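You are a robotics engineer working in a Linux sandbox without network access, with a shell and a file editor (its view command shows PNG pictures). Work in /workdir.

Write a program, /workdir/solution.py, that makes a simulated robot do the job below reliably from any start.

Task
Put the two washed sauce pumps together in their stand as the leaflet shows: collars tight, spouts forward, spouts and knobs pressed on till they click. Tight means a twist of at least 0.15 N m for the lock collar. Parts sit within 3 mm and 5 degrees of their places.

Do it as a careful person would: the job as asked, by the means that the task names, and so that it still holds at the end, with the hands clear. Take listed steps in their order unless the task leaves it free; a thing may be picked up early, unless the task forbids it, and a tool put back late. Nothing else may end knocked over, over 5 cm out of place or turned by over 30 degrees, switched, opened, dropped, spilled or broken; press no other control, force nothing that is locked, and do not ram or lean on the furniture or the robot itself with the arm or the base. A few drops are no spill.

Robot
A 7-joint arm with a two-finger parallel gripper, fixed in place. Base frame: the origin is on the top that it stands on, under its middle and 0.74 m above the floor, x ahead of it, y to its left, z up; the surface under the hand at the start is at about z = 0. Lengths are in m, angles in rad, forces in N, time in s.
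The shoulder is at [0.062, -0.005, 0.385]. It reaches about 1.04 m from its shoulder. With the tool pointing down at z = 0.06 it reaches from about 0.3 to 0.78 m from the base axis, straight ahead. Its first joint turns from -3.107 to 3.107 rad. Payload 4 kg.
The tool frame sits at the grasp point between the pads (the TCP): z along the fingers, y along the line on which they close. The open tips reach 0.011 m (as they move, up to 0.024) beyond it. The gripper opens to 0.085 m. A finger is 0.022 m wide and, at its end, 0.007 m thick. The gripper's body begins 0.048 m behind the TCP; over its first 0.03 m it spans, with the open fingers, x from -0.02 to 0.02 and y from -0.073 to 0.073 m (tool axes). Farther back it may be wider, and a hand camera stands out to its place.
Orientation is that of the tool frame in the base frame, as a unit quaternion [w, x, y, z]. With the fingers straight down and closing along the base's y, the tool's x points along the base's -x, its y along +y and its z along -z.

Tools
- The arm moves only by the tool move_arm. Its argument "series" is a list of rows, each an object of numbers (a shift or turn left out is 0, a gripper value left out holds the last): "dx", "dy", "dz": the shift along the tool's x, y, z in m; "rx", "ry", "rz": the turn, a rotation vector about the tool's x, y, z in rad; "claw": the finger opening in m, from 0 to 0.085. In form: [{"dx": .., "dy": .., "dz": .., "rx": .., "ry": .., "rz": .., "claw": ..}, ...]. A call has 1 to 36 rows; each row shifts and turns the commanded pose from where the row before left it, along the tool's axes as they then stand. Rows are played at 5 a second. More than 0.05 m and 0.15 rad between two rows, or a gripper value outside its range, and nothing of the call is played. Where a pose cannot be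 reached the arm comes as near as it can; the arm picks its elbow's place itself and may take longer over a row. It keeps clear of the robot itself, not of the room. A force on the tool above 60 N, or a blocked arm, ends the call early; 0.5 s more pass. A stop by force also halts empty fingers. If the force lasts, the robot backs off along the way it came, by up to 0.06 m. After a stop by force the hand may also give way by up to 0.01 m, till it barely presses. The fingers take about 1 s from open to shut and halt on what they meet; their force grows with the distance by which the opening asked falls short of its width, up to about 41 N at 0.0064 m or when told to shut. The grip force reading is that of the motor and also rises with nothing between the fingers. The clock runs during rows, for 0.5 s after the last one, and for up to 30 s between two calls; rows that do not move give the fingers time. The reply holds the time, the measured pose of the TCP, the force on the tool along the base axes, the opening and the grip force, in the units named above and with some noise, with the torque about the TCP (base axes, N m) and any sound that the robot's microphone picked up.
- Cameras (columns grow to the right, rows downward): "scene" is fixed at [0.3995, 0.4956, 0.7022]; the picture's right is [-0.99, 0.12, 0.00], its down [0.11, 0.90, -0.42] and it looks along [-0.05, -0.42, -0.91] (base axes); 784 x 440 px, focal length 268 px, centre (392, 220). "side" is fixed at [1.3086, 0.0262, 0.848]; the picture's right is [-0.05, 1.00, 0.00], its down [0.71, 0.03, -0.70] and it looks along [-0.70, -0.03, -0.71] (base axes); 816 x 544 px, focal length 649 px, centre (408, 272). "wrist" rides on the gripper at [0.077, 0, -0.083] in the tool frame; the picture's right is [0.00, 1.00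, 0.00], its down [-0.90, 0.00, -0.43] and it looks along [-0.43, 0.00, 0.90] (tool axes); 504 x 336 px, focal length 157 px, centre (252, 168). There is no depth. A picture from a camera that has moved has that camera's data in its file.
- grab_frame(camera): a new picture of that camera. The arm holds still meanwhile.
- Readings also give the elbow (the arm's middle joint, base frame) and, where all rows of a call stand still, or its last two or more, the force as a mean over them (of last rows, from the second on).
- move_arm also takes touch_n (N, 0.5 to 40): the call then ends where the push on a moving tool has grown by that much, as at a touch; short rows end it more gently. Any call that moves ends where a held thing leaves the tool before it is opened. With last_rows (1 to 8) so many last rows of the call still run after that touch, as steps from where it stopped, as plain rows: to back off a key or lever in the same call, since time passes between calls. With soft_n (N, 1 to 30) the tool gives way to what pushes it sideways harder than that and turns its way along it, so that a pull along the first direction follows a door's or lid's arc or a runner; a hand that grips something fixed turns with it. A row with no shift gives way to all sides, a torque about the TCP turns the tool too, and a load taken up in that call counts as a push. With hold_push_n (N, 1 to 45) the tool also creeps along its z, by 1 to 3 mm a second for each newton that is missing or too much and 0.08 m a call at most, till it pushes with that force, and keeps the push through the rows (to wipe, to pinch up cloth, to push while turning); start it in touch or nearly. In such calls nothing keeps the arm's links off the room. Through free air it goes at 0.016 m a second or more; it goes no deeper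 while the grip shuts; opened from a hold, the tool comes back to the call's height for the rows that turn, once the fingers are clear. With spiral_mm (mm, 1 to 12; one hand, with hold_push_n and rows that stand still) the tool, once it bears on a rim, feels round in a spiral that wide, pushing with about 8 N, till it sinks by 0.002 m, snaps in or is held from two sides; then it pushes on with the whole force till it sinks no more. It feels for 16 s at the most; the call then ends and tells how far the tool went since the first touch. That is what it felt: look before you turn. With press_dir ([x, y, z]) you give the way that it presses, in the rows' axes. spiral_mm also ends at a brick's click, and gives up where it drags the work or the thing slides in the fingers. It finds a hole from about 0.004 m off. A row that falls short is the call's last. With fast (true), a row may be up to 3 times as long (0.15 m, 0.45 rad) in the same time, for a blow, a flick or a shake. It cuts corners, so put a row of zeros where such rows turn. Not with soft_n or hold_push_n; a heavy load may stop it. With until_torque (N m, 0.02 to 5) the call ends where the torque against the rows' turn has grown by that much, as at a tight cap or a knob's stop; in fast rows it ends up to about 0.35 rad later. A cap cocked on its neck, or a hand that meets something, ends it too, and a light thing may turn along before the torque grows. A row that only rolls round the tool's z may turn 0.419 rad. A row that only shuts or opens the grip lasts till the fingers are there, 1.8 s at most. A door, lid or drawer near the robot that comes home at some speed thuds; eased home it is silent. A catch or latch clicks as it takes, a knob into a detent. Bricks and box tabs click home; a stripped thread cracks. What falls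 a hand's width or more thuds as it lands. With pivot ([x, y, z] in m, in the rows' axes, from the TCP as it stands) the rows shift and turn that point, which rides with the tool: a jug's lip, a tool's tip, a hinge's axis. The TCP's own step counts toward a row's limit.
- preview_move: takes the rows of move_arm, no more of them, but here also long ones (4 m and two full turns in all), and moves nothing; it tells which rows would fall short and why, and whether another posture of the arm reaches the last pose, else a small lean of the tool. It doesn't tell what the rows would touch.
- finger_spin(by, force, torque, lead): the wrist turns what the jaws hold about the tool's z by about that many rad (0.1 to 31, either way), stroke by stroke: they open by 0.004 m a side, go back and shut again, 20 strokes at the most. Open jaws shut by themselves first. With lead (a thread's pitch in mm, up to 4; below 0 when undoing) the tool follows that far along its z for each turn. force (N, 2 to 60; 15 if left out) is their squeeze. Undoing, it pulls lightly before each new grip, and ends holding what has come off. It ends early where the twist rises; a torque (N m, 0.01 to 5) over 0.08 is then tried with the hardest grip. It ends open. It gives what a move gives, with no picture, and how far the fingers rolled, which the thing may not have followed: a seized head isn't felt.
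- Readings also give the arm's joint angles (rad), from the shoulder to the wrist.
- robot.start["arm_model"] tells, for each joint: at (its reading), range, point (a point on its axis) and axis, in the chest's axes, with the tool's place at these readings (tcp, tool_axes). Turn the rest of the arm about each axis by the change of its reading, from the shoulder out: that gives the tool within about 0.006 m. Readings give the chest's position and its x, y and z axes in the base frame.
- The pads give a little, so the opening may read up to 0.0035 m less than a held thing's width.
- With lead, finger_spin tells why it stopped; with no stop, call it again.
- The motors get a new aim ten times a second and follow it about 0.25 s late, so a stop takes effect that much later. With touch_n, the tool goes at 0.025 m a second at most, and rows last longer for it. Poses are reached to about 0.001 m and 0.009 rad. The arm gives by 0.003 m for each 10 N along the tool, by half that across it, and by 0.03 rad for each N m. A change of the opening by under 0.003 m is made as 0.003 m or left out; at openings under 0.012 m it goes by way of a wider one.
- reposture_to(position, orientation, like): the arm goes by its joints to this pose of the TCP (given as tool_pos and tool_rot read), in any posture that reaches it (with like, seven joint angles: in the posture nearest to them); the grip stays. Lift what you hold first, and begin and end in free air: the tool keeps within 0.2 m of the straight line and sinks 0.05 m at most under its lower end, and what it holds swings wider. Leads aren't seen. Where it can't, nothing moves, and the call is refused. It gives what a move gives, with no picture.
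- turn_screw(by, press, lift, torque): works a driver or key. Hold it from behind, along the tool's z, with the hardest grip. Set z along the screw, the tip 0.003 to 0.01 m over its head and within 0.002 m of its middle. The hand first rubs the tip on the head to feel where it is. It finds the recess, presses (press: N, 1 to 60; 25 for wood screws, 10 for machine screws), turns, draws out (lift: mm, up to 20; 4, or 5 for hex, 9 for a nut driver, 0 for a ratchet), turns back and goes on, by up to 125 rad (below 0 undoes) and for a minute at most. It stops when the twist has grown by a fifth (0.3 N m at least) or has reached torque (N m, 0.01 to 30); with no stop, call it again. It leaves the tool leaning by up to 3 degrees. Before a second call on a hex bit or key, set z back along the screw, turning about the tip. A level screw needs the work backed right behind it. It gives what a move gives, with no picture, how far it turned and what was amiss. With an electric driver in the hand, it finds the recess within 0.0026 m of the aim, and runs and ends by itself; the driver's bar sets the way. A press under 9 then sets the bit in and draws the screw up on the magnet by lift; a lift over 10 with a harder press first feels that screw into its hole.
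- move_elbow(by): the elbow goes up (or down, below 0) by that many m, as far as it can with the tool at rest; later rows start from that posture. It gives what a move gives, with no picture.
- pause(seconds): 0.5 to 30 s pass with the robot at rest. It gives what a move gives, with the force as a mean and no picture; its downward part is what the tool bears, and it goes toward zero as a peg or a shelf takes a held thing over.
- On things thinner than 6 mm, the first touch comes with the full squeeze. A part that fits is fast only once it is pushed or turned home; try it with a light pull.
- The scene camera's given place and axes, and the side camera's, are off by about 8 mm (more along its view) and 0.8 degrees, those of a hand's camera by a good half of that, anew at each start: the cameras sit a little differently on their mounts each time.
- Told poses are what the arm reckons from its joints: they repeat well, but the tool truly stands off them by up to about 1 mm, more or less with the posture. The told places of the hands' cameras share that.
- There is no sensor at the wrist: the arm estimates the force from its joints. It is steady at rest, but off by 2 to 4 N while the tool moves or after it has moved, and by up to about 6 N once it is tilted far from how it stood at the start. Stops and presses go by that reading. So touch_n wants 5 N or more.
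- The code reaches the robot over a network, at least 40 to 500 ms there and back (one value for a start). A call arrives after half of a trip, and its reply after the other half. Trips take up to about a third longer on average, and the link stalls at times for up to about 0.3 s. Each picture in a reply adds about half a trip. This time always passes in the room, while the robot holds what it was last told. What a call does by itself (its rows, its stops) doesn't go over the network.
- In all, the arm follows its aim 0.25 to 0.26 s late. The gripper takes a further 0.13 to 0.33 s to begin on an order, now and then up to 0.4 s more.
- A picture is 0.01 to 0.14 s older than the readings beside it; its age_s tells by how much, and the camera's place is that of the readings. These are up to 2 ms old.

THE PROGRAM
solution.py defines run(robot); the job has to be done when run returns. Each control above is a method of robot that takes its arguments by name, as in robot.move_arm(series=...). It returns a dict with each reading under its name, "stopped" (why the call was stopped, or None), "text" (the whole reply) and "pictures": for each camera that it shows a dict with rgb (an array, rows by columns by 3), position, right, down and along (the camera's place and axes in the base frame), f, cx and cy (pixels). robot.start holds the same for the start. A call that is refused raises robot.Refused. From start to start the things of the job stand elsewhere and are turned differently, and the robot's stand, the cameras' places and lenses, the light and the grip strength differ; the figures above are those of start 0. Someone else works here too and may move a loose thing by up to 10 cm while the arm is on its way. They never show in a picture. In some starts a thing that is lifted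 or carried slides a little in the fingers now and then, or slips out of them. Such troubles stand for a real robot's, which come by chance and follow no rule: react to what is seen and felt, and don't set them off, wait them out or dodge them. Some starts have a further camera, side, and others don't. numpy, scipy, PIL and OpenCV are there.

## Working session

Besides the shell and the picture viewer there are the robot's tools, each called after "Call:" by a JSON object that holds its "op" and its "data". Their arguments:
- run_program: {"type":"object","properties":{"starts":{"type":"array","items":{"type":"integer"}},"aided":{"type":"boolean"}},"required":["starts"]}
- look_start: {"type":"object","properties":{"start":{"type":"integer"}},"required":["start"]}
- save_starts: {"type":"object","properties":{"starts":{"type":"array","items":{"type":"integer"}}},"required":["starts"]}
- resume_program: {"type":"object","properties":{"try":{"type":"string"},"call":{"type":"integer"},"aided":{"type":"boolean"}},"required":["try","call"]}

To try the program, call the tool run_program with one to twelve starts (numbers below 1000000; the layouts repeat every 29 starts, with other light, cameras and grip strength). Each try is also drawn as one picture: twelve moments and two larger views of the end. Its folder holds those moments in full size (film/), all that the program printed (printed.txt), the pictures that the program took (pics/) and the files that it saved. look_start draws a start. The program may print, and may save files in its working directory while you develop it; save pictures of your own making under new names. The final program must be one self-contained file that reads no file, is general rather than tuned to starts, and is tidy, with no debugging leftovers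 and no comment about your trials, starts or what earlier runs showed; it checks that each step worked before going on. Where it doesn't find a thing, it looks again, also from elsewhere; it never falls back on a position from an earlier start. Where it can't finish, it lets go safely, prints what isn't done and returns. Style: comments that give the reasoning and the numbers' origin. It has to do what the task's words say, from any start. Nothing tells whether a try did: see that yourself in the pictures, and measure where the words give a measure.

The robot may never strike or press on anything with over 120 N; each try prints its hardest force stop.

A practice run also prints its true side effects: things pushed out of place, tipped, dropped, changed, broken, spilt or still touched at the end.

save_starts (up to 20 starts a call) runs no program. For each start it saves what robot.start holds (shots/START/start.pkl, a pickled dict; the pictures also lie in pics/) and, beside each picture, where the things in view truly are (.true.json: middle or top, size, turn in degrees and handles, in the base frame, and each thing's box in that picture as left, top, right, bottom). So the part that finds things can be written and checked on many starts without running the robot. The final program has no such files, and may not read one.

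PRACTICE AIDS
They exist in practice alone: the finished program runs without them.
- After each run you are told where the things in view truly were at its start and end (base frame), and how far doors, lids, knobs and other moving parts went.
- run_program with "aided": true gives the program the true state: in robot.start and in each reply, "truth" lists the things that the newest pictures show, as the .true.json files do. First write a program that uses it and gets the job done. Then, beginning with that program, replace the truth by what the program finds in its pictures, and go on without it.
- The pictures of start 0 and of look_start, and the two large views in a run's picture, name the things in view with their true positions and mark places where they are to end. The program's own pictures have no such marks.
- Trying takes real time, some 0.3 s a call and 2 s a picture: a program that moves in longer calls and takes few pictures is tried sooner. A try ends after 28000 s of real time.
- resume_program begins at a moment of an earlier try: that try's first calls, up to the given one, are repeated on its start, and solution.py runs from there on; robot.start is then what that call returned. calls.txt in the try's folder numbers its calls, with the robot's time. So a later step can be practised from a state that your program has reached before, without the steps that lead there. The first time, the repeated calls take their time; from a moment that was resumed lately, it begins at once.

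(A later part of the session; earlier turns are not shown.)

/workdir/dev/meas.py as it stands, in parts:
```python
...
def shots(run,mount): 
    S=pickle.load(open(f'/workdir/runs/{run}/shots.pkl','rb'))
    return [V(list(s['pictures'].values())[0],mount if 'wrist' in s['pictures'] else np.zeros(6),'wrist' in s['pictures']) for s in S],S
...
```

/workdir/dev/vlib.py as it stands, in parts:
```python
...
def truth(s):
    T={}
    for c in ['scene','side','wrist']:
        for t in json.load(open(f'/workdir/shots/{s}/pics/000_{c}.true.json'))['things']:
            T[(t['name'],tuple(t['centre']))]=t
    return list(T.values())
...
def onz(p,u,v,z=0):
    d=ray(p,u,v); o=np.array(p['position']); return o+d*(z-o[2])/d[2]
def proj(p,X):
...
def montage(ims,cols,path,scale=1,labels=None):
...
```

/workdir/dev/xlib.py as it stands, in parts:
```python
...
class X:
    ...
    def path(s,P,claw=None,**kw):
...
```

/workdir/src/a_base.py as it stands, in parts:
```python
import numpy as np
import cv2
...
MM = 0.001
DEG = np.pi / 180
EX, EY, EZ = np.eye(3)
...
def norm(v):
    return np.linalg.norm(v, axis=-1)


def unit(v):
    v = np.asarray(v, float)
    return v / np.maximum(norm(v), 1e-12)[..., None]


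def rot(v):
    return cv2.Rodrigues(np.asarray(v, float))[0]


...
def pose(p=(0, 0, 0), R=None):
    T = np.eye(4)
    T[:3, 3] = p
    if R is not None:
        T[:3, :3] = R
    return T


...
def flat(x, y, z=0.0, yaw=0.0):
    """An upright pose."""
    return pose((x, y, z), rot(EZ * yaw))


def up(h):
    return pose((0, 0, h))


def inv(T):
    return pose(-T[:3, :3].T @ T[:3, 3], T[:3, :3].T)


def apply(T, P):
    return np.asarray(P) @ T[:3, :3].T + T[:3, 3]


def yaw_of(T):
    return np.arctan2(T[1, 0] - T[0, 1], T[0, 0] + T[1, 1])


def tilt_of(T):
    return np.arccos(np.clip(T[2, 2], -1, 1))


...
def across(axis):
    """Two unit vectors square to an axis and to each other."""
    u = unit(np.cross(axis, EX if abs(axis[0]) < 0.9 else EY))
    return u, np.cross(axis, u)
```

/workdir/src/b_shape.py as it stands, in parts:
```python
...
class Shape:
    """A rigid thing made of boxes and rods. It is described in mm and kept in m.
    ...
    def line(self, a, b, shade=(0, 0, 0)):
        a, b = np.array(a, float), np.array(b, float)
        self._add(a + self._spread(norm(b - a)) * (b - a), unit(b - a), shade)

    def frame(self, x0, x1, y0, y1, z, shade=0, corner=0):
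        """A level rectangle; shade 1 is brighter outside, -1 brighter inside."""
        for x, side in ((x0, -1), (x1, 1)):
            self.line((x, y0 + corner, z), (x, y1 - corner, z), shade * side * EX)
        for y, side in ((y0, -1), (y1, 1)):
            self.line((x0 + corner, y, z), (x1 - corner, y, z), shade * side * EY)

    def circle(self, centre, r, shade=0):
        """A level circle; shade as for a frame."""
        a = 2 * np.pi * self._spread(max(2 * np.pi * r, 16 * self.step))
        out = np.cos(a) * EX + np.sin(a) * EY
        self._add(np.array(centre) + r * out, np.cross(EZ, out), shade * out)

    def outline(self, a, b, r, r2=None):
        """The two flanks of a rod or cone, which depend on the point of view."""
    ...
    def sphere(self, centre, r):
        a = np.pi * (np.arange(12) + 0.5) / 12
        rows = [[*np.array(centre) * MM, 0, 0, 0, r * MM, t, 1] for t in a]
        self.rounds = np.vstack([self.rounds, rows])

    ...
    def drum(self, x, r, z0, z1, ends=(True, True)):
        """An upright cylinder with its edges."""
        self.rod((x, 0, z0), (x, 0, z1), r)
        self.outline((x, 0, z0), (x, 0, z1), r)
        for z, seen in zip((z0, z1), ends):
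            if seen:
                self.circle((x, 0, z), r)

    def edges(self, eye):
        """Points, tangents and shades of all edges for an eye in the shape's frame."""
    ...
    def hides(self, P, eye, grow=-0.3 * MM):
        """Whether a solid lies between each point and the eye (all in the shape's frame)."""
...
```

View /tmp/m2.jpg

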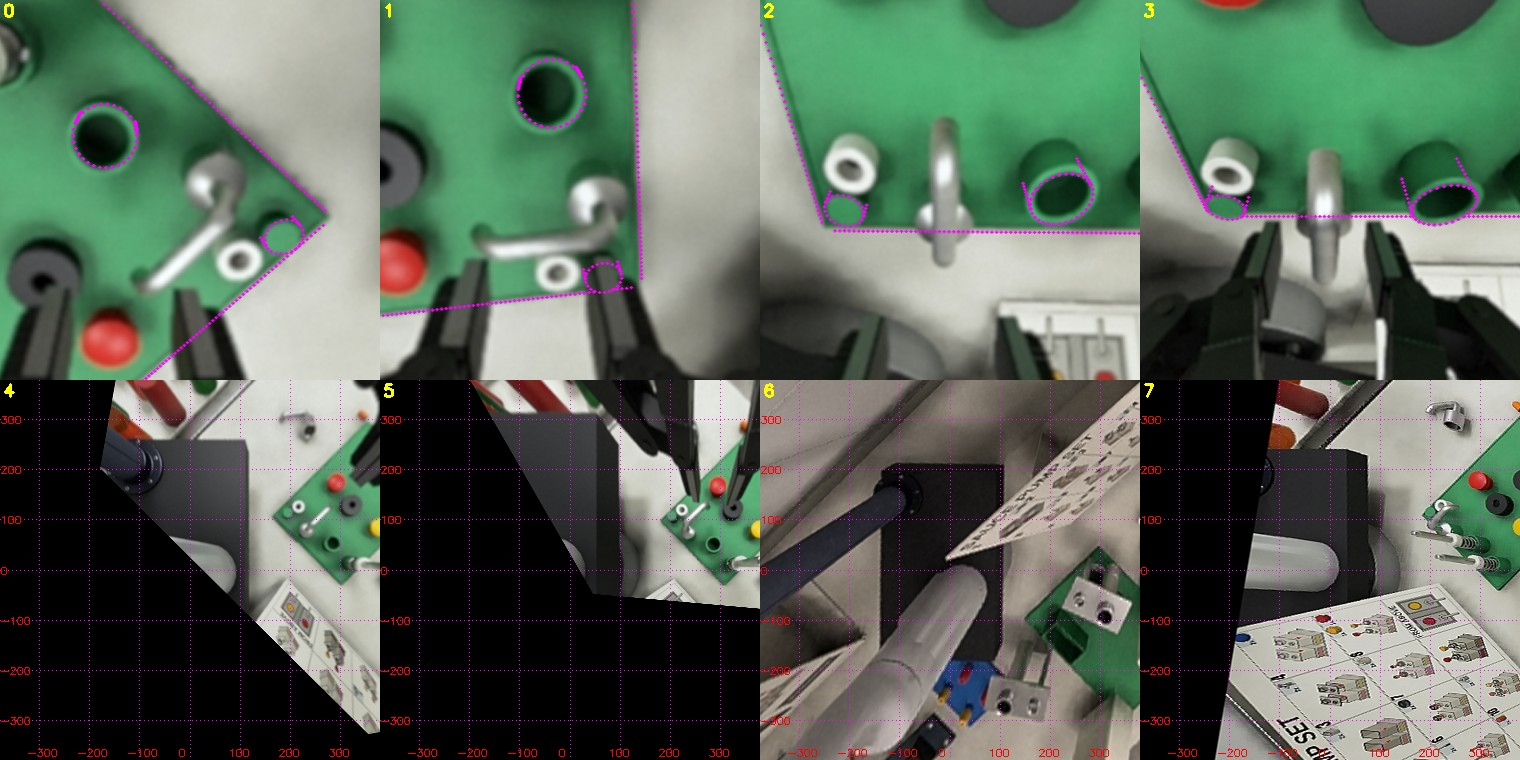

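```bash
cd /workdir
python3 - <<'E'
p='/workdir/src/b_shape.py'
s=open(p).read()
s+='''
    def cloud(self, step):
        """Points on the faces of the solids, about step mm apart."""
        def ticks(a, b):
            return np.linspace(a, b, max(2, round((b - a) / (step * MM)) + 1))

        points = []
        for box in self.boxes:
            grid = np.stack(np.meshgrid(*map(ticks, box[:3], box[3:])), -1).reshape(-1, 3)
            points.append(grid[((grid == box[:3]) | (grid == box[3:])).any(1)])
        for rod in self.rods:
            start, span, r = rod[:3], rod[3:6] - rod[:3], rod[6]
            u, v = across(unit(span))
            hoops = [(h, r) for h in ticks(0, norm(span))]
            hoops += [(h, q) for h in (0, norm(span)) for q in ticks(0, r)[:-1]]
            for h, q in hoops:
                a = np.linspace(0, 2 * np.pi, max(12, round(2 * np.pi * q / (step * MM))), False)
                points.append(start + h * unit(span) + q * (np.outer(np.cos(a), u)
                                                            + np.outer(np.sin(a), v)))
        return np.vstack(points)
'''
open(p,'w').write(s)
E
cat > src/c_models.py <<'E'


# ---------------------------------------------------------------------------
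# The things of the job. All sizes are in mm and were measured in close pictures.
# A part's frame has z up and x forward as it is mounted, and its foot at z = 0.
# ---------------------------------------------------------------------------

UPRIGHT, ON_SIDE, UPSIDE_DOWN = (0, 0, -1), (1, 0, 0), (0, 0, 1)
MAT_TOP = 8 * MM


class Kind(Shape):
    """A shape with what is needed to find and to hold it.

    turns: how many turns about z look alike (0 for a round thing).
    rests: the directions, in its frame, that may point down when it lies loose.
    holds: where the pads may sit, as (from, to, width, closing way or None, cost):
           a line between two faces, or the axis of a round section.
    """

    def __init__(self, name, step, turns=1, rests=(UPRIGHT,), colour=None):
        super().__init__(step)
        self.name, self.turns, self.colour = name, turns, colour
        self.rests = unit(rests)
        self.holds = []

    def hold(self, a, b, width, closing=None, cost=0.0):
        self.holds.append((np.array(a) * MM, np.array(b) * MM, width * MM, closing, cost))

    def finish(self, step=4):
        self.points = self.cloud(step)
        self.middle = (self.points.min(0) + self.points.max(0)) / 2
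        self.radius = norm(self.points - self.middle).max()
        return self


def make_jar():
    k = Kind('jar', 4, 2, (UPRIGHT, ON_SIDE, (0, 1, 0)))
    k.frame(-54, 54, -29, 29, 108, shade=-1, corner=4)
    k.frame(-51, 51, -26, 26, 108, shade=1, corner=3)
    k.frame(-54, 54, -29, 29, 0, corner=4)
    k.box(-54, 54, -29, 29, 0, 3)
    for s in (-1, 1):
        k.box(*sorted((51 * s, 54 * s)), -29, 29, 0, 108)
        k.box(-54, 54, *sorted((26 * s, 29 * s)), 0, 108)
        for y in (-29, 29):
            k.line((54 * s, y, 4), (54 * s, y, 104))
        k.hold((38 * s, 0, 84), (38 * s, 0, 108), 58, EY, 1.5)
        k.hold((52.5 * s, 0, 84), (52.5 * s, 0, 108), 3, EX, 3.0)
        k.hold((0, 27.5 * s, 84), (0, 27.5 * s, 108), 3, EY, 3.0)
    k.hold((0, 0, 84), (0, 0, 108), 58, EY)
    return k.finish()


def make_cover():
    # Toppled, it rests on an edge of its plate and on the foot of its cylinder or riser.
    k = Kind('cover', 4, 1, (UPRIGHT, (0, 1, -0.16), (0, -1, -0.16), (-1, 0, -0.25), (1, 0, -0.2)))
    k.frame(-56, 56, -31, 31, 93)
    k.frame(-56, 56, -31, 31, 90)
    k.box(-56, 56, -31, 31, 90, 93)
    k.box(-50, 50, -25, 25, 81, 90)
    k.drum(-17, 16.5, 0, 81, (True, False))
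    k.drum(32, 5.75, 2, 81, (False, False))
    k.box(0, 32, -5.5, 5.5, 2, 12)
    k.step = 2.5
    k.drum(-17, 16.4, 93, 110)
    k.circle((-17, 0, 110), 13)
    k.drum(32, 11, 93, 102)
    k.circle((32, 0, 102), 7.8)
    # The plate's edges fix its heading in the fingers; the round neck does not.
    k.hold((-16, 0, 91.5), (6, 0, 91.5), 62, EY)
    k.hold((-17, 0, 94), (-17, 0, 110), 32.8, None, 1.5)
    k.hold((-17, 0, 50), (-17, 0, 76), 33, None, 3.0)
    return k.finish()


def make_ball():
    k = Kind('ball', 2, 0, colour='blue')
    k.sphere((0, 0, 8.5), 8.5)
    # Three drums stand for the sphere, and keep within its outline.
    for r, h in ((8, 2.8), (6, 6), (3, 8)):
        k.rod((0, 0, 8.5 - h), (0, 0, 8.5 + h), r)
    k.hold((0, 0, 7), (0, 0, 10), 17)
    return k.finish(3)


def make_plunger():
    k = Kind('plunger', 2.5, 0, (UPRIGHT, ON_SIDE))
    k.drum(0, 12.25, 0, 5)
    k.rod((0, 0, 5), (0, 0, 57), 10)
    k.drum(0, 12.25, 57, 69)
    k.drum(0, 6, 69, 129, (False, True))
    k.drum(0, 3.75, 129, 137, (False, True))
    k.hold((0, 0, 104), (0, 0, 129), 12)
    k.hold((0, 0, 72), (0, 0, 94), 12, None, 1.0)
    return k.finish()


def make_collar():
    k = Kind('collar', 2.5, 0, (UPRIGHT, ON_SIDE, UPSIDE_DOWN), 'black')
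    k.drum(0, 21.5, 0, 18)
    k.circle((0, 0, 18), 7)
    k.circle((0, 0, 0), 17.5)
    k.hold((0, 0, 2), (0, 0, 18), 43)
    return k.finish()


def make_ring():
    k = Kind('ring', 2, 0, (UPRIGHT, ON_SIDE), 'white')
    k.drum(0, 12, 0, 16)
    for z in (0, 16):
        k.circle((0, 0, z), 6.5, shade=1)
    k.hold((0, 0, 1), (0, 0, 16), 24)
    return k.finish(3)


def make_knob(colour):
    k = Kind(colour + ' knob', 2.5, 0, (UPRIGHT, UPSIDE_DOWN, (1, 0, -0.33)), colour)
    k.drum(0, 14, 0, 12, (True, False))
    k.drum(0, 18, 12, 22)
    k.rod((0, 0, 22), (0, 0, 26), 13)
    k.hold((0, 0, 12), (0, 0, 23), 36)
    return k.finish()


def make_valve():
    k = Kind('valve', 1.5, 0, (UPRIGHT, ON_SIDE), 'orange')
    k.drum(0, 6.6, 0, 16, (True, False))
    k.outline((0, 0, 16), (0, 0, 22), 6.6, 3.5)
    k.circle((0, 0, 22), 3.5)
    k.rod((0, 0, 16), (0, 0, 22), 3.5)
    k.hold((0, 0, 5), (0, 0, 16), 13.2)
    return k.finish(3)


def make_spout():
    # It can't stand; it lies on the cup's shoulder and on the tube.
    k = Kind('spout', 2, 1, ((0, 1, 0.34), (0, -1, 0.34)))
    k.drum(0, 15, 0, 26.6)
    k.circle((0, 0, 0), 11.5)
    k.outline((0, 0, 26.6), (0, 0, 33), 15, 6.4)
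    k.rod((0, 0, 26.6), (0, 0, 30), 10)
    tube = [(0, 0, 33), (0, 0, 48), (3.2, 0, 54.5), (10.3, 0, 57.6), (46, 0, 55.8), (54, 0, 51.6),
            (57.8, 0, 41)]
    for a, b in zip(tube, tube[1:]):
        k.outline(a, b, 5.4)
        k.rod(a, b, 5.4)
    # Flat pads on the tube's bend fix its heading; on the cup they do not.
    k.hold((2, 0, 36), (2, 0, 60), 10.8, EY)
    k.hold((0, 0, 3), (0, 0, 26), 30, None, 3.0)
    return k.finish(3)


BAY_PITCH = 97.6


def make_stand():
    k = Kind('stand', 4, 2)
    k.box(-61, 61, -85, 85, 0, 8)
    for y in (-BAY_PITCH / 2, BAY_PITCH / 2):
        k.frame(-57.8, 57.8, y - 33.2, y + 33.2, 47, shade=1, corner=3)
        k.frame(-62.3, 62.3, y - 36.8, y + 36.8, 47, shade=-1, corner=3)
        for s in (-1, 1):
            k.box(*sorted((58 * s, 62 * s)), y - 36.5, y + 36.5, 8, 47)
            k.box(-62, 62, *sorted((y + 33.5 * s, y + 36.5 * s)), 8, 47)
    return k.finish(5)


PLUNGER_HOLDERS = ((-105.5, -83), (-105.5, -23.5))
SPOUT_PEGS = ((-123.6, 34.2), (-123.6, 88.4))
MAT_HALF = np.array([148, 108]) * MM


def make_mat(name):
    k = Kind(name, 5, 1, colour='green')
    k.frame(-148, 148, -108, 108, 8, shade=1, corner=6)
    k.box(-148, 148, -108, 108, 0, 8)
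    if name == 'jar mat':
        for y in (-55.5, 55.5):
            k.box(-111, -28, y - 21, y + 21, 8, 41)
    else:
        for x, y in PLUNGER_HOLDERS:
            k.rod((x, y, 8), (x, y, 35), 17)
        for x, y in SPOUT_PEGS:
            k.rod((x, y, 8), (x, y, 21), 10.6)
        for y in (-77, -25):
            k.rod((116, y, 8), (116, y, 11), 7.5)
    return k.finish(6)


def make_leaflet():
    """The board in its own plane: z goes up along it, x out of its printed face."""
    k = Kind('leaflet', 6)
    corners = [(0, -210, 0), (0, 210, 0), (0, 210, 298), (0, -210, 298)]
    for a, b in zip(corners, corners[1:] + corners[:1]):
        k.line(a, b)
    k.box(-4, 0, -210, 210, 0, 298)
    return k.finish(8)


def make_pedestal():
    """The robot's own foot, plate, column and camera post, in the base frame."""
    k = Kind('pedestal', 6)
    k.rod((0, 0, 0), (0, 0, 30), 150)
    k.box(-110, 122, -150, 232, 30, 92)
    k.rod((60, 0, 92), (60, 0, 440), 58)
    k.rod((-55, 190, 92), (-55, 190, 700), 45)
    return k.finish(12)


JAR, COVER, BALL, PLUNGER = make_jar(), make_cover(), make_ball(), make_plunger()
COLLAR, RING, VALVE, SPOUT = make_collar(), make_ring(), make_valve(), make_spout()
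RED_KNOB, YELLOW_KNOB = make_knob('red'), make_knob('yellow')
STAND, LEAFLET, PEDESTAL = make_stand(), make_leaflet(), make_pedestal()
JAR_MAT, PARTS_MAT = make_mat('jar mat'), make_mat('parts mat')


def tip_reach(width):
    """How far the tips stand beyond the TCP: each finger swings on a link of 57.5 mm."""
    return np.sqrt((57.5 * MM) ** 2 - (width / 2 - 5.5 * MM) ** 2) - 33 * MM


@functools.lru_cache(maxsize=None)
def hand(width_mm):
    """The gripper and the wrist in the tool frame. All but the fingers has 3 mm to spare."""
    k, h, tip = Shape(), width_mm / 2, tip_reach(width_mm * MM) / MM
    for s in (-1, 1):
        k.box(-11, 11, *sorted((s * h, s * (h + 7))), tip - 38, tip)
        k.box(-11, 11, *sorted((s * (h + 6), s * (h + 13))), tip - 45, tip - 5)
        k.box(-16, 16, *sorted((s * (h + 10), s * (h + 25))), tip - 50, tip - 27)
        k.box(-20, 20, *sorted((s * (h + 4), s * (h + 39))), -70, tip - 36)
    wide = max(69, h + 37)
    k.box(-23, 23, -wide, wide, -98, -44)
    k.rod((0, 0, -92), (0, 0, -200), 47)
    k.rod((0, 0, -200), (0, 0, -360), 58)
    k.box(-61, -30, -25, 25, -122, -79)
    k.box(40, 81, -49, 49, -175, -129)
    # The camera's own housing comes last: it blocks, but it hides nothing from the camera.
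    k.box(30, 101, -16, 16, -130, -79)
    k.corners = k.cloud(40)
    k.seen = Shape()
    k.seen.boxes = k.boxes[:9]
    return k
E
sed -i 's/^import numpy as np$/import functools\nimport itertools\n\nimport numpy as np/' src/a_base.py
cat > src/d_vision.py <<'E'


# ---------------------------------------------------------------------------
# Pictures, and fitting the shapes to the edges in them.
# ---------------------------------------------------------------------------

class Thing:
    """A thing at a pose, with the pictures that were taken since it last moved."""

    def __init__(self, kind, T, views=()):
        self.kind, self.T, self.views = kind, T, list(views)
        self.mounted = False
        self.failures = 0

    @property
    def middle(self):
        return apply(self.T, self.kind.middle)


# Hue ranges in degrees. Shade turns orange towards red, so the two overlap a little.
HUES = {'red': (-20, 9), 'orange': (7, 34), 'yellow': (36, 64), 'green': (100, 175),
        'blue': (200, 250)}


class View:
    """A picture. mount is the camera's offset from its told pose, shared by its pictures."""

    def __init__(self, picture, mount, tool=None, width=None):
        self.f = picture['f']
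        self.centre = np.array([picture['cx'], picture['cy']]) - 0.5
        u, _, v = np.linalg.svd(np.array([picture[k] for k in ('right', 'down', 'along')]).T)
        self.told, self.mount = pose(picture['position'], u @ v), mount
        self.tool, self.width, self.held = tool, width, None
        self.image = cv2.GaussianBlur(np.asarray(picture['rgb'], np.float32), (0, 0), 0.6)
        self.size = np.array(self.image.shape[1::-1])
        self.masks = {}

    @property
    def T(self):
        return self.told @ pose(self.mount[:3], rot(self.mount[3:]))

    def project(self, P):
        C = apply(inv(self.T), P)
        return self.centre + self.f * C[..., :2] / np.maximum(C[..., 2:], 1e-3)

    def at(self, image, pixels):
        pixels = np.asarray(pixels, np.float32)
        return cv2.remap(image, pixels[..., 0], pixels[..., 1], cv2.INTER_CUBIC,
                         borderMode=cv2.BORDER_REPLICATE)

    def shows(self, P, others=()):
        """Which points lie in the picture, hidden neither by the hand nor by these things."""
        eye, pixels = self.T[:3, 3], self.project(P)
        shown = ((pixels > 4) & (pixels < self.size - 5)).all(1)
        blocks = [(t.kind, t.T, -0.3 * MM) for t in others]
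        if self.tool is not None:
            blocks.append((hand(round(self.width / MM)).seen, self.tool, 1.2 * MM))
        for shape, T, grow in blocks:
            if shown.any():
                back = inv(T)
                shown[shown] = ~shape.hides(apply(back, P[shown]), apply(back, eye), grow)
        return shown

    def mask(self, colour):
        """1 where a pixel has that colour, 0 where not."""
        if colour not in self.masks:
            hue, strength, light = cv2.split(cv2.cvtColor(self.image, cv2.COLOR_RGB2HSV))
            if colour in HUES:
                low, high = HUES[colour]
                found = ((hue - low) % 360 < high - low) & (light > 25)
                found &= strength > (0.28 if colour == 'green' else 0.45)
            elif colour == 'black':
                found = (light < 0.52 * np.percentile(light, 85)) & (strength < 0.4)
            else:
                # White is what outshines its surroundings, within 12 px.
                around = cv2.medianBlur(light.astype(np.uint8), 25)
                found = (light > 1.04 * around) & (strength < 0.22)
            self.masks[colour] = found.astype(np.float32)
        return self.masks[colour]

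    def clear(self):
        """1 where the picture shows the room, 0 where it shows the hand or what that holds."""
        if 'clear' not in self.masks:
            mask = np.ones(self.size[::-1], np.float32)
            solids = []
            if self.tool is not None:
                for box in hand(round(self.width / MM)).seen.boxes:
                    corners = list(itertools.product(*box.reshape(2, 3).T))
                    solids.append(apply(self.tool, corners))
            if self.held is not None:
                solids.append(apply(self.held.T, self.held.kind.points))
            for solid in solids:
                hull = cv2.convexHull(self.project(solid).clip(-9999, 9999).astype(np.int32))
                cv2.fillConvexPoly(mask, hull, 0)
            self.masks['clear'] = cv2.erode(mask, np.ones((7, 7)), borderValue=0)
        return self.masks['clear']


class Trace:
    """The edges of one thing that one picture should show."""

    def __init__(self, thing, view, others):
        self.thing, self.view = thing, view
        eye = view.T[:3, 3]
        local_eye = apply(inv(thing.T), eye)
        P = thing.kind.edges(local_eye)[0]
        index = np.flatnonzero(~thing.kind.hides(P, local_eye))
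        self.whole = len(index)
        sight = thing.middle - eye
        near = []
        for other in itertools.chain(others, [view.held] if view.held else []):
            along = np.clip((other.middle - eye) @ sight / (sight @ sight), 0, 1)
            if (other is not thing and norm(eye + along * sight - other.middle)
                    < other.kind.radius + thing.kind.radius):
                near.append(other)
        self.index = index[view.shows(apply(thing.T, P[index]), near)]

    def locate(self):
        """Bring the samples to the thing's present pose; gives their weights."""
        view, T = self.view, self.thing.T
        P, tangent, shade = (a[self.index] for a in
                             self.thing.kind.edges(apply(inv(T), view.T[:3, 3])))
        self.points = apply(T, P)
        self.pixels = view.project(self.points)
        along = view.project(apply(T, P + MM * unit(tangent))) - self.pixels
        self.normals = unit(along)[:, ::-1] * (1, -1)
        # Light falls from above, so the shades hold only for a thing that is upright.
        lit = view.project(apply(T, P + MM * shade * (T[2, 2] > 0.7))) - self.pixels
        self.signs = np.sign(np.sum(lit * self.normals, 1))
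        # Samples less than 3 px apart tell much the same, and share their weight.
        return np.minimum(norm(along) * self.thing.kind.step / 3, 1)

    def slopes(self, reach):
        """The picture's contrast across each edge, at offsets of half a pixel."""
        offsets = np.arange(-reach - 1, reach + 1.01, 0.5)
        lines = self.view.at(self.view.image, self.pixels[:, None]
                             + offsets[:, None] * self.normals[:, None])
        change = lines[:, 2:] - lines[:, :-2]
        return offsets[1:-1], norm(change) * (self.signs[:, None] * change.sum(2) >= 0)

    def equations(self, reach):
        """Offsets to the edges found within reach px, weights, and their derivatives
        by the thing's motion about its middle and by the camera's mount."""
        weight = self.locate()
        offsets, slope = self.slopes(reach)
        inner = slope[:, 1:-1]
        peak = (inner >= slope[:, :-2]) & (inner > slope[:, 2:])
        appeal = peak * np.sqrt(inner) * np.exp(-(offsets[1:-1] / reach) ** 2)
        best, rows = appeal.argmax(1) + 1, np.arange(len(slope))
        before, top, after = (slope[rows, best + k] for k in (-1, 0, 1))
        offset = offsets[best] + 0.25 * (before - after) / np.minimum(before - 2 * top + after, -1e-6)
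        # Grain makes slopes of up to about 4 grey levels; from about 12 on an edge is plain.
        weight = weight * (appeal.max(1) > 0) * top ** 2 / (top ** 2 + 12 ** 2)
        weight = weight / (1 + (offset / (0.4 * reach)) ** 2) / EDGE_NOISE ** 2
        camera = self.view.T
        C = apply(inv(camera), self.points)
        depth = np.maximum(C[:, 2:], 0.01)
        pull = np.c_[self.normals, -np.sum(self.normals * C[:, :2] / depth, 1)] * self.view.f / depth
        world = pull @ camera[:3, :3].T
        by_thing = np.c_[world, np.cross(self.points - self.thing.middle, world)]
        return offset, weight, by_thing, -np.c_[pull, np.cross(C, pull)]

    def support(self):
        """For each sample its weight, and how well an edge runs right there (up to 1)."""
        weight = self.locate()
        offsets, slope = self.slopes(3)
        on = slope[:, np.abs(offsets) < 0.6].max(1)
        off = slope[:, np.abs(offsets) > 1.4]
        step = 0.5 * self.normals[:, ::-1] * (1, -1)
        ends = self.view.at(self.view.image, self.pixels[:, None] + np.stack([step, -step], 1))
        lengthwise = norm(ends[:, 0] - ends[:, 1])
        # Grain and clutter change as much along the line as across; a shadow is no sharper
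        # on the line than beside it.
        beside = np.minimum(off[:, :4].min(1), off[:, 4:].min(1))
        edge = np.maximum(on - 1.5 * lengthwise - beside, 0)
        return weight, edge / (edge + 0.25 * on + 4)


# An edge is placed to about this many px, counting what the simple shapes leave out.
EDGE_NOISE = 0.6
COARSE, FINE = (5, 4, 3, 2, 2, 1.5), (3, 2, 1.5, 1.5)


def spread(shift, lift, lean, heading):
    """Standard deviations of a pose, from mm and degrees."""
    return np.array([shift * MM, shift * MM, lift * MM, lean * DEG, lean * DEG, heading * DEG])


def traces(thing, views, others):
    found = (Trace(thing, view, others) for view in views)
    return [trace for trace in found if len(trace.index) > 5]


def nudge(thing, step):
    middle = thing.middle
    thing.T = pose(middle + step[:3], rot(step[3:])) @ pose(-middle) @ thing.T


def fit(thing, views, others, doubt, reaches=FINE, axes=np.eye(3)):
    """Move a thing onto its edges. doubt tells how far off it may be, along these axes."""
    both = np.kron(np.eye(2), axes)
    prior = both @ np.diag(doubt ** -2.0) @ both.T
    moved = np.zeros(6)
    for k, reach in enumerate(reaches):
        if k % 2 == 0:
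            seen = traces(thing, views, others)
        normal, right = prior.copy(), -prior @ moved
        for trace in seen:
            offset, weight, J, _ = trace.equations(reach)
            normal += J.T @ (J * weight[:, None])
            right += J.T @ (weight * offset)
        step = np.linalg.solve(normal, right)
        moved += step
        nudge(thing, step)


def support(thing, views, others):
    """How well the pictures bear out a thing's edges (0 to 1), and the share that is in sight."""
    seen = traces(thing, views, others)
    if not seen:
        return 0.0, 0.0
    weight, good = np.hstack([trace.support() for trace in seen])
    return weight @ good / weight.sum(), max(len(t.index) / t.whole for t in seen)


def paint(thing, views, others, colour):
    """The share of a thing's face that has a colour."""
    found = []
    for view in views:
        P = thing.kind.points
        P = P[~thing.kind.hides(P, apply(inv(thing.T), view.T[:3, 3]))]
        # Drawn in a little, as the colours blend at the outline.
        P = apply(thing.T, thing.kind.middle + 0.75 * (P - thing.kind.middle))
        P = P[view.shows(P, [t for t in others if t is not thing])]
        if len(P):
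            found.append(view.at(view.mask(colour), view.project(P)[None])[0])
    return float(np.hstack(found).mean()) if found else 0.0


def calibrate(mount, things, others, reaches):
    """Fit the hand camera's mount together with things that stand level at known heights."""
    # The mount is told to about 4 mm and half a degree.
    own = np.diag(np.repeat([4 * MM, 0.5 * DEG], 3) ** -2.0)
    each = np.diag(spread(20, 0.1, 0.05, 10) ** -2.0)
    for reach in reaches:
        normal, right, parts = own.copy(), -own @ mount, []
        for thing in things:
            A, B, b = each.copy(), np.zeros((6, 6)), np.zeros(6)
            for trace in traces(thing, thing.views, others):
                offset, weight, J, K = trace.equations(reach)
                A += J.T @ (J * weight[:, None])
                B += J.T @ (K * weight[:, None])
                b += J.T @ (weight * offset)
                normal += K.T @ (K * weight[:, None])
                right += K.T @ (weight * offset)
            normal -= B.T @ np.linalg.solve(A, B)
            right -= B.T @ np.linalg.solve(A, b)
            parts.append((A, B, b))
        step = np.linalg.solve(normal, right)
        mount += step
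        for thing, (A, B, b) in zip(things, parts):
            nudge(thing, np.linalg.solve(A, b - B @ step) * (1, 1, 0, 0, 0, 1))
E
cat > build.py <<'E'
import glob,sys
src=''.join(open(f).read() for f in sorted(glob.glob('/workdir/src/*.py')))
open('/workdir/dev/sol.py','w').write(src)
if len(sys.argv)>1:
    open('/workdir/solution.py','w').write(src if sys.argv[1]=='final' else "import sys\nsys.path.insert(0,'/workdir/dev')\n"+src+open('/workdir/dev/'+sys.argv[1]+'.py').read())
E
cat > dev/dbg.py <<'E'
from sol import *
from vlib import montage,truth,load_start
import pickle,glob,json
from PIL import Image
def crop(v,things=(),X=None,rad=0.06,out=300,others=(),hand_too=False):
    h_,w_=v.image.shape[:2]
    if X is None: s=out/h_; o0=np.zeros(2); size=(int(w_*s),out)
    else:
        u=v.project(np.array(X)); h=rad*v.f/max(apply(inv(v.T),X)[2],0.02); s=out/(2*h); o0=u-h; size=(out,out)
    src=v.image*(0.5+0.5*v.clear()[...,None]) if hand_too else v.image
    im=cv2.warpAffine(src,np.array([[s,0,-o0[0]*s],[0,s,-o0[1]*s]]),size,flags=cv2.INTER_CUBIC).clip(0,255).astype(np.uint8)
    for t in things:
        for tr in traces(t,[v],others):
            tr.locate()
            for p in (tr.pixels-o0)*s: cv2.circle(im,(int(p[0]*16),int(p[1]*16)),12,(255,0,255),-1,cv2.LINE_AA,4)
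    return im
def tpose(st): return pose(st['tool_pos'],Rotation.from_quat(np.roll(st['tool_rot'],-1)).as_matrix())
def old_views(run,mount):
    S=pickle.load(open(f'/workdir/runs/{run}/shots.pkl','rb'))
    return [View(s['pictures']['wrist'],mount,tpose(s['state']),s['state']['gripper_width']) if 'wrist' in s['pictures'] else None for s in S],S
def show(t): return '%s %s yaw %.1f tilt %.1f'%(t.kind.name,np.round(t.middle*1000,1),yaw_of(t.T)/DEG,tilt_of(t.T)/DEG)
E
python3 build.py; cat > /tmp/a.py <<'E'
import sys; sys.path.insert(0,'/workdir/dev')
from dbg import *
import time
mount=np.load('/tmp/mount4b.npy')
A,S=old_views('005_start4',mount); C,S2=old_views('016_start4',mount); D,S3=old_views('012_start4',mount)
ims=[]
def T(kind,T0,views,doubt,rad=0.035):
    t=Thing(kind,T0); t0=time.time(); fit(t,views,[],doubt,COARSE); print(show(t),support(t,views,[]),kind.colour and paint(t,views,[],kind.colour),'%.2f s'%(time.time()-t0))
    for v in views[:2]: ims.append(crop(v,[t],t.middle,rad,260))
    return t
T(VALVE,pose((0.358,0.338,0.0066),rot(EZ*135*DEG)@rot(EY*np.pi/2))@up(-0.011),[A[25],A[24]],spread(5,0.1,1,30),0.025)
T(RED_KNOB,flat(0.295,0.18,0.008),[A[15],A[17],A[14],A[16]],spread(5,0.1,0.1,1))
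T(COLLAR,flat(0.329,0.135,0.008),[A[15],A[17],A[14],A[16]],spread(5,0.1,0.1,1))
T(RING,flat(0.216,0.132,0.008),[C[2],C[3],A[15]],spread(5,0.1,0.1,1),0.025)
T(PLUNGER,flat(0.327,0.012,0.008),[A[15],A[17],A[14],A[16]],spread(5,0.1,1,1),0.08)
T(COVER,flat(0.576,-0.212,0.008,220*DEG),A[10:14],spread(5,3,3,5),0.08)
T(STAND,flat(0.5141,-0.0376,0,45*DEG),A[0:4],spread(5,0.1,0.1,5),0.11)
for v,s in zip(D,S3):
    if v and s['tag'] in('ring over','knob over'): ims.append(crop(v,[],v.tool[:3,3]-[0,0,0.02],0.05,260,hand_too=True))
ims.append(crop(A[0],[],A[0].tool[:3,3],0.12,260,hand_too=True)); ims.append(crop(C[0],[],C[0].tool[:3,3],0.12,260,hand_too=True))
montage(ims,6,'/tmp/m2.jpg',1)
E
python3 /tmp/a.py
```

```text
valve [359.6 338.4   6.5] yaw 134.7 tilt 88.4 (np.float64(0.4405880275527338), 1.0) 0.999979555606842 0.02 s
red knob [296.7 180.   21. ] yaw 0.0 tilt 0.0 (np.float64(0.6097648283709269), 1.0) 1.0005838871002197 0.04 s
collar [330.2 135.   17. ] yaw 0.0 tilt 0.0 (np.float64(0.5613703285836344), 1.0) 0.867082953453064 0.03 s
ring [218.7 132.6  15.9] yaw 0.0 tilt 0.0 (np.float64(0.706605231574441), 1.0) 0.6947535872459412 0.04 s
plunger [328.3  12.6  76.4] yaw 0.0 tilt 1.1 (np.float64(0.5264377586885317), 1.0) None 0.03 s
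cover [ 578.2 -212.2   62.5] yaw -140.7 tilt 0.7 (np.float64(0.31079122995141045), 0.7486631016042781) None 0.03 s
stand [513.9 -38.8  23.8] yaw 44.9 tilt 0.1 (np.float64(0.6266841337752094), 1.0) None 0.04 s
```

View /tmp/m2.jpg

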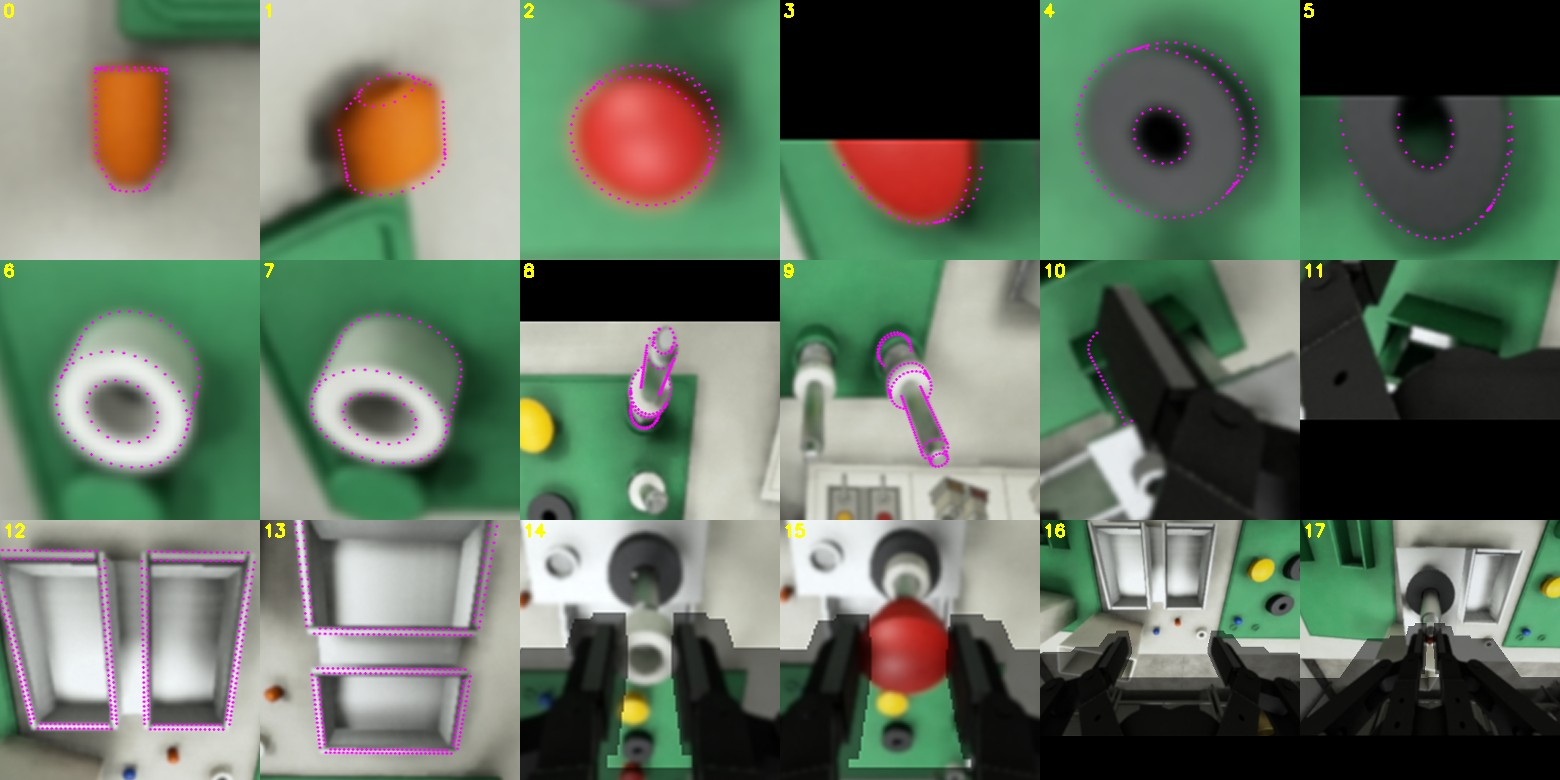

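```bash
cd /workdir; cat > /tmp/a.py <<'E'
import sys; sys.path.insert(0,'/workdir/dev')
from dbg import *
mount=np.load('/tmp/mount4b.npy')
A,S=old_views('005_start4',mount); C,S2=old_views('016_start4',mount); D,S3=old_views('006_start2',np.zeros(6))
ims=[]
for v in A[21:24]: ims.append(crop(v,[],[0.359,0.338,0.007],0.02,250))
for v in A[:4]: ims.append(crop(v,[],[0.564,0.069,0.011],0.02,250))
ims.append(crop(C[0],[],[0.567,-0.051,0.135],0.02,250)); ims.append(crop(C[1],[],[0.567,-0.051,0.135],0.02,250))
for v,s in zip(D,S3):
    if v and 'valve' in s['tag'] and v.width<0.02: ims.append(crop(v,[],apply(v.tool,[0,0,0.02]),0.02,250)); print(s['tag'])
montage(ims[:12],6,'/tmp/m2.jpg',1)
for s in range(29):
    for t in truth(s):
        if t['name']=='outlet valve' and t['tilt']>5: print(s,t['size'],t['tilt'],t['foot_top_z'],t['centre'][2])
E
python3 /tmp/a.py
```

```text
valve grip
valve
4 [0.014, 0.014, 0.022] 90 [-0.003, 0.017] 0.007
6 [0.014, 0.014, 0.022] 90 [-0.001, 0.015] 0.007
12 [0.014, 0.014, 0.022] 90 [-0.003, 0.017] 0.007
16 [0.014, 0.014, 0.022] 90 [-0.003, 0.017] 0.007
17 [0.014, 0.014, 0.022] 90 [-0.001, 0.016] 0.007
18 [0.014, 0.014, 0.022] 90 [-0.003, 0.017] 0.007
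21 [0.014, 0.014, 0.022] 90 [-0.001, 0.015] 0.007
26 [0.014, 0.014, 0.022] 90 [-0.003, 0.017] 0.007
```

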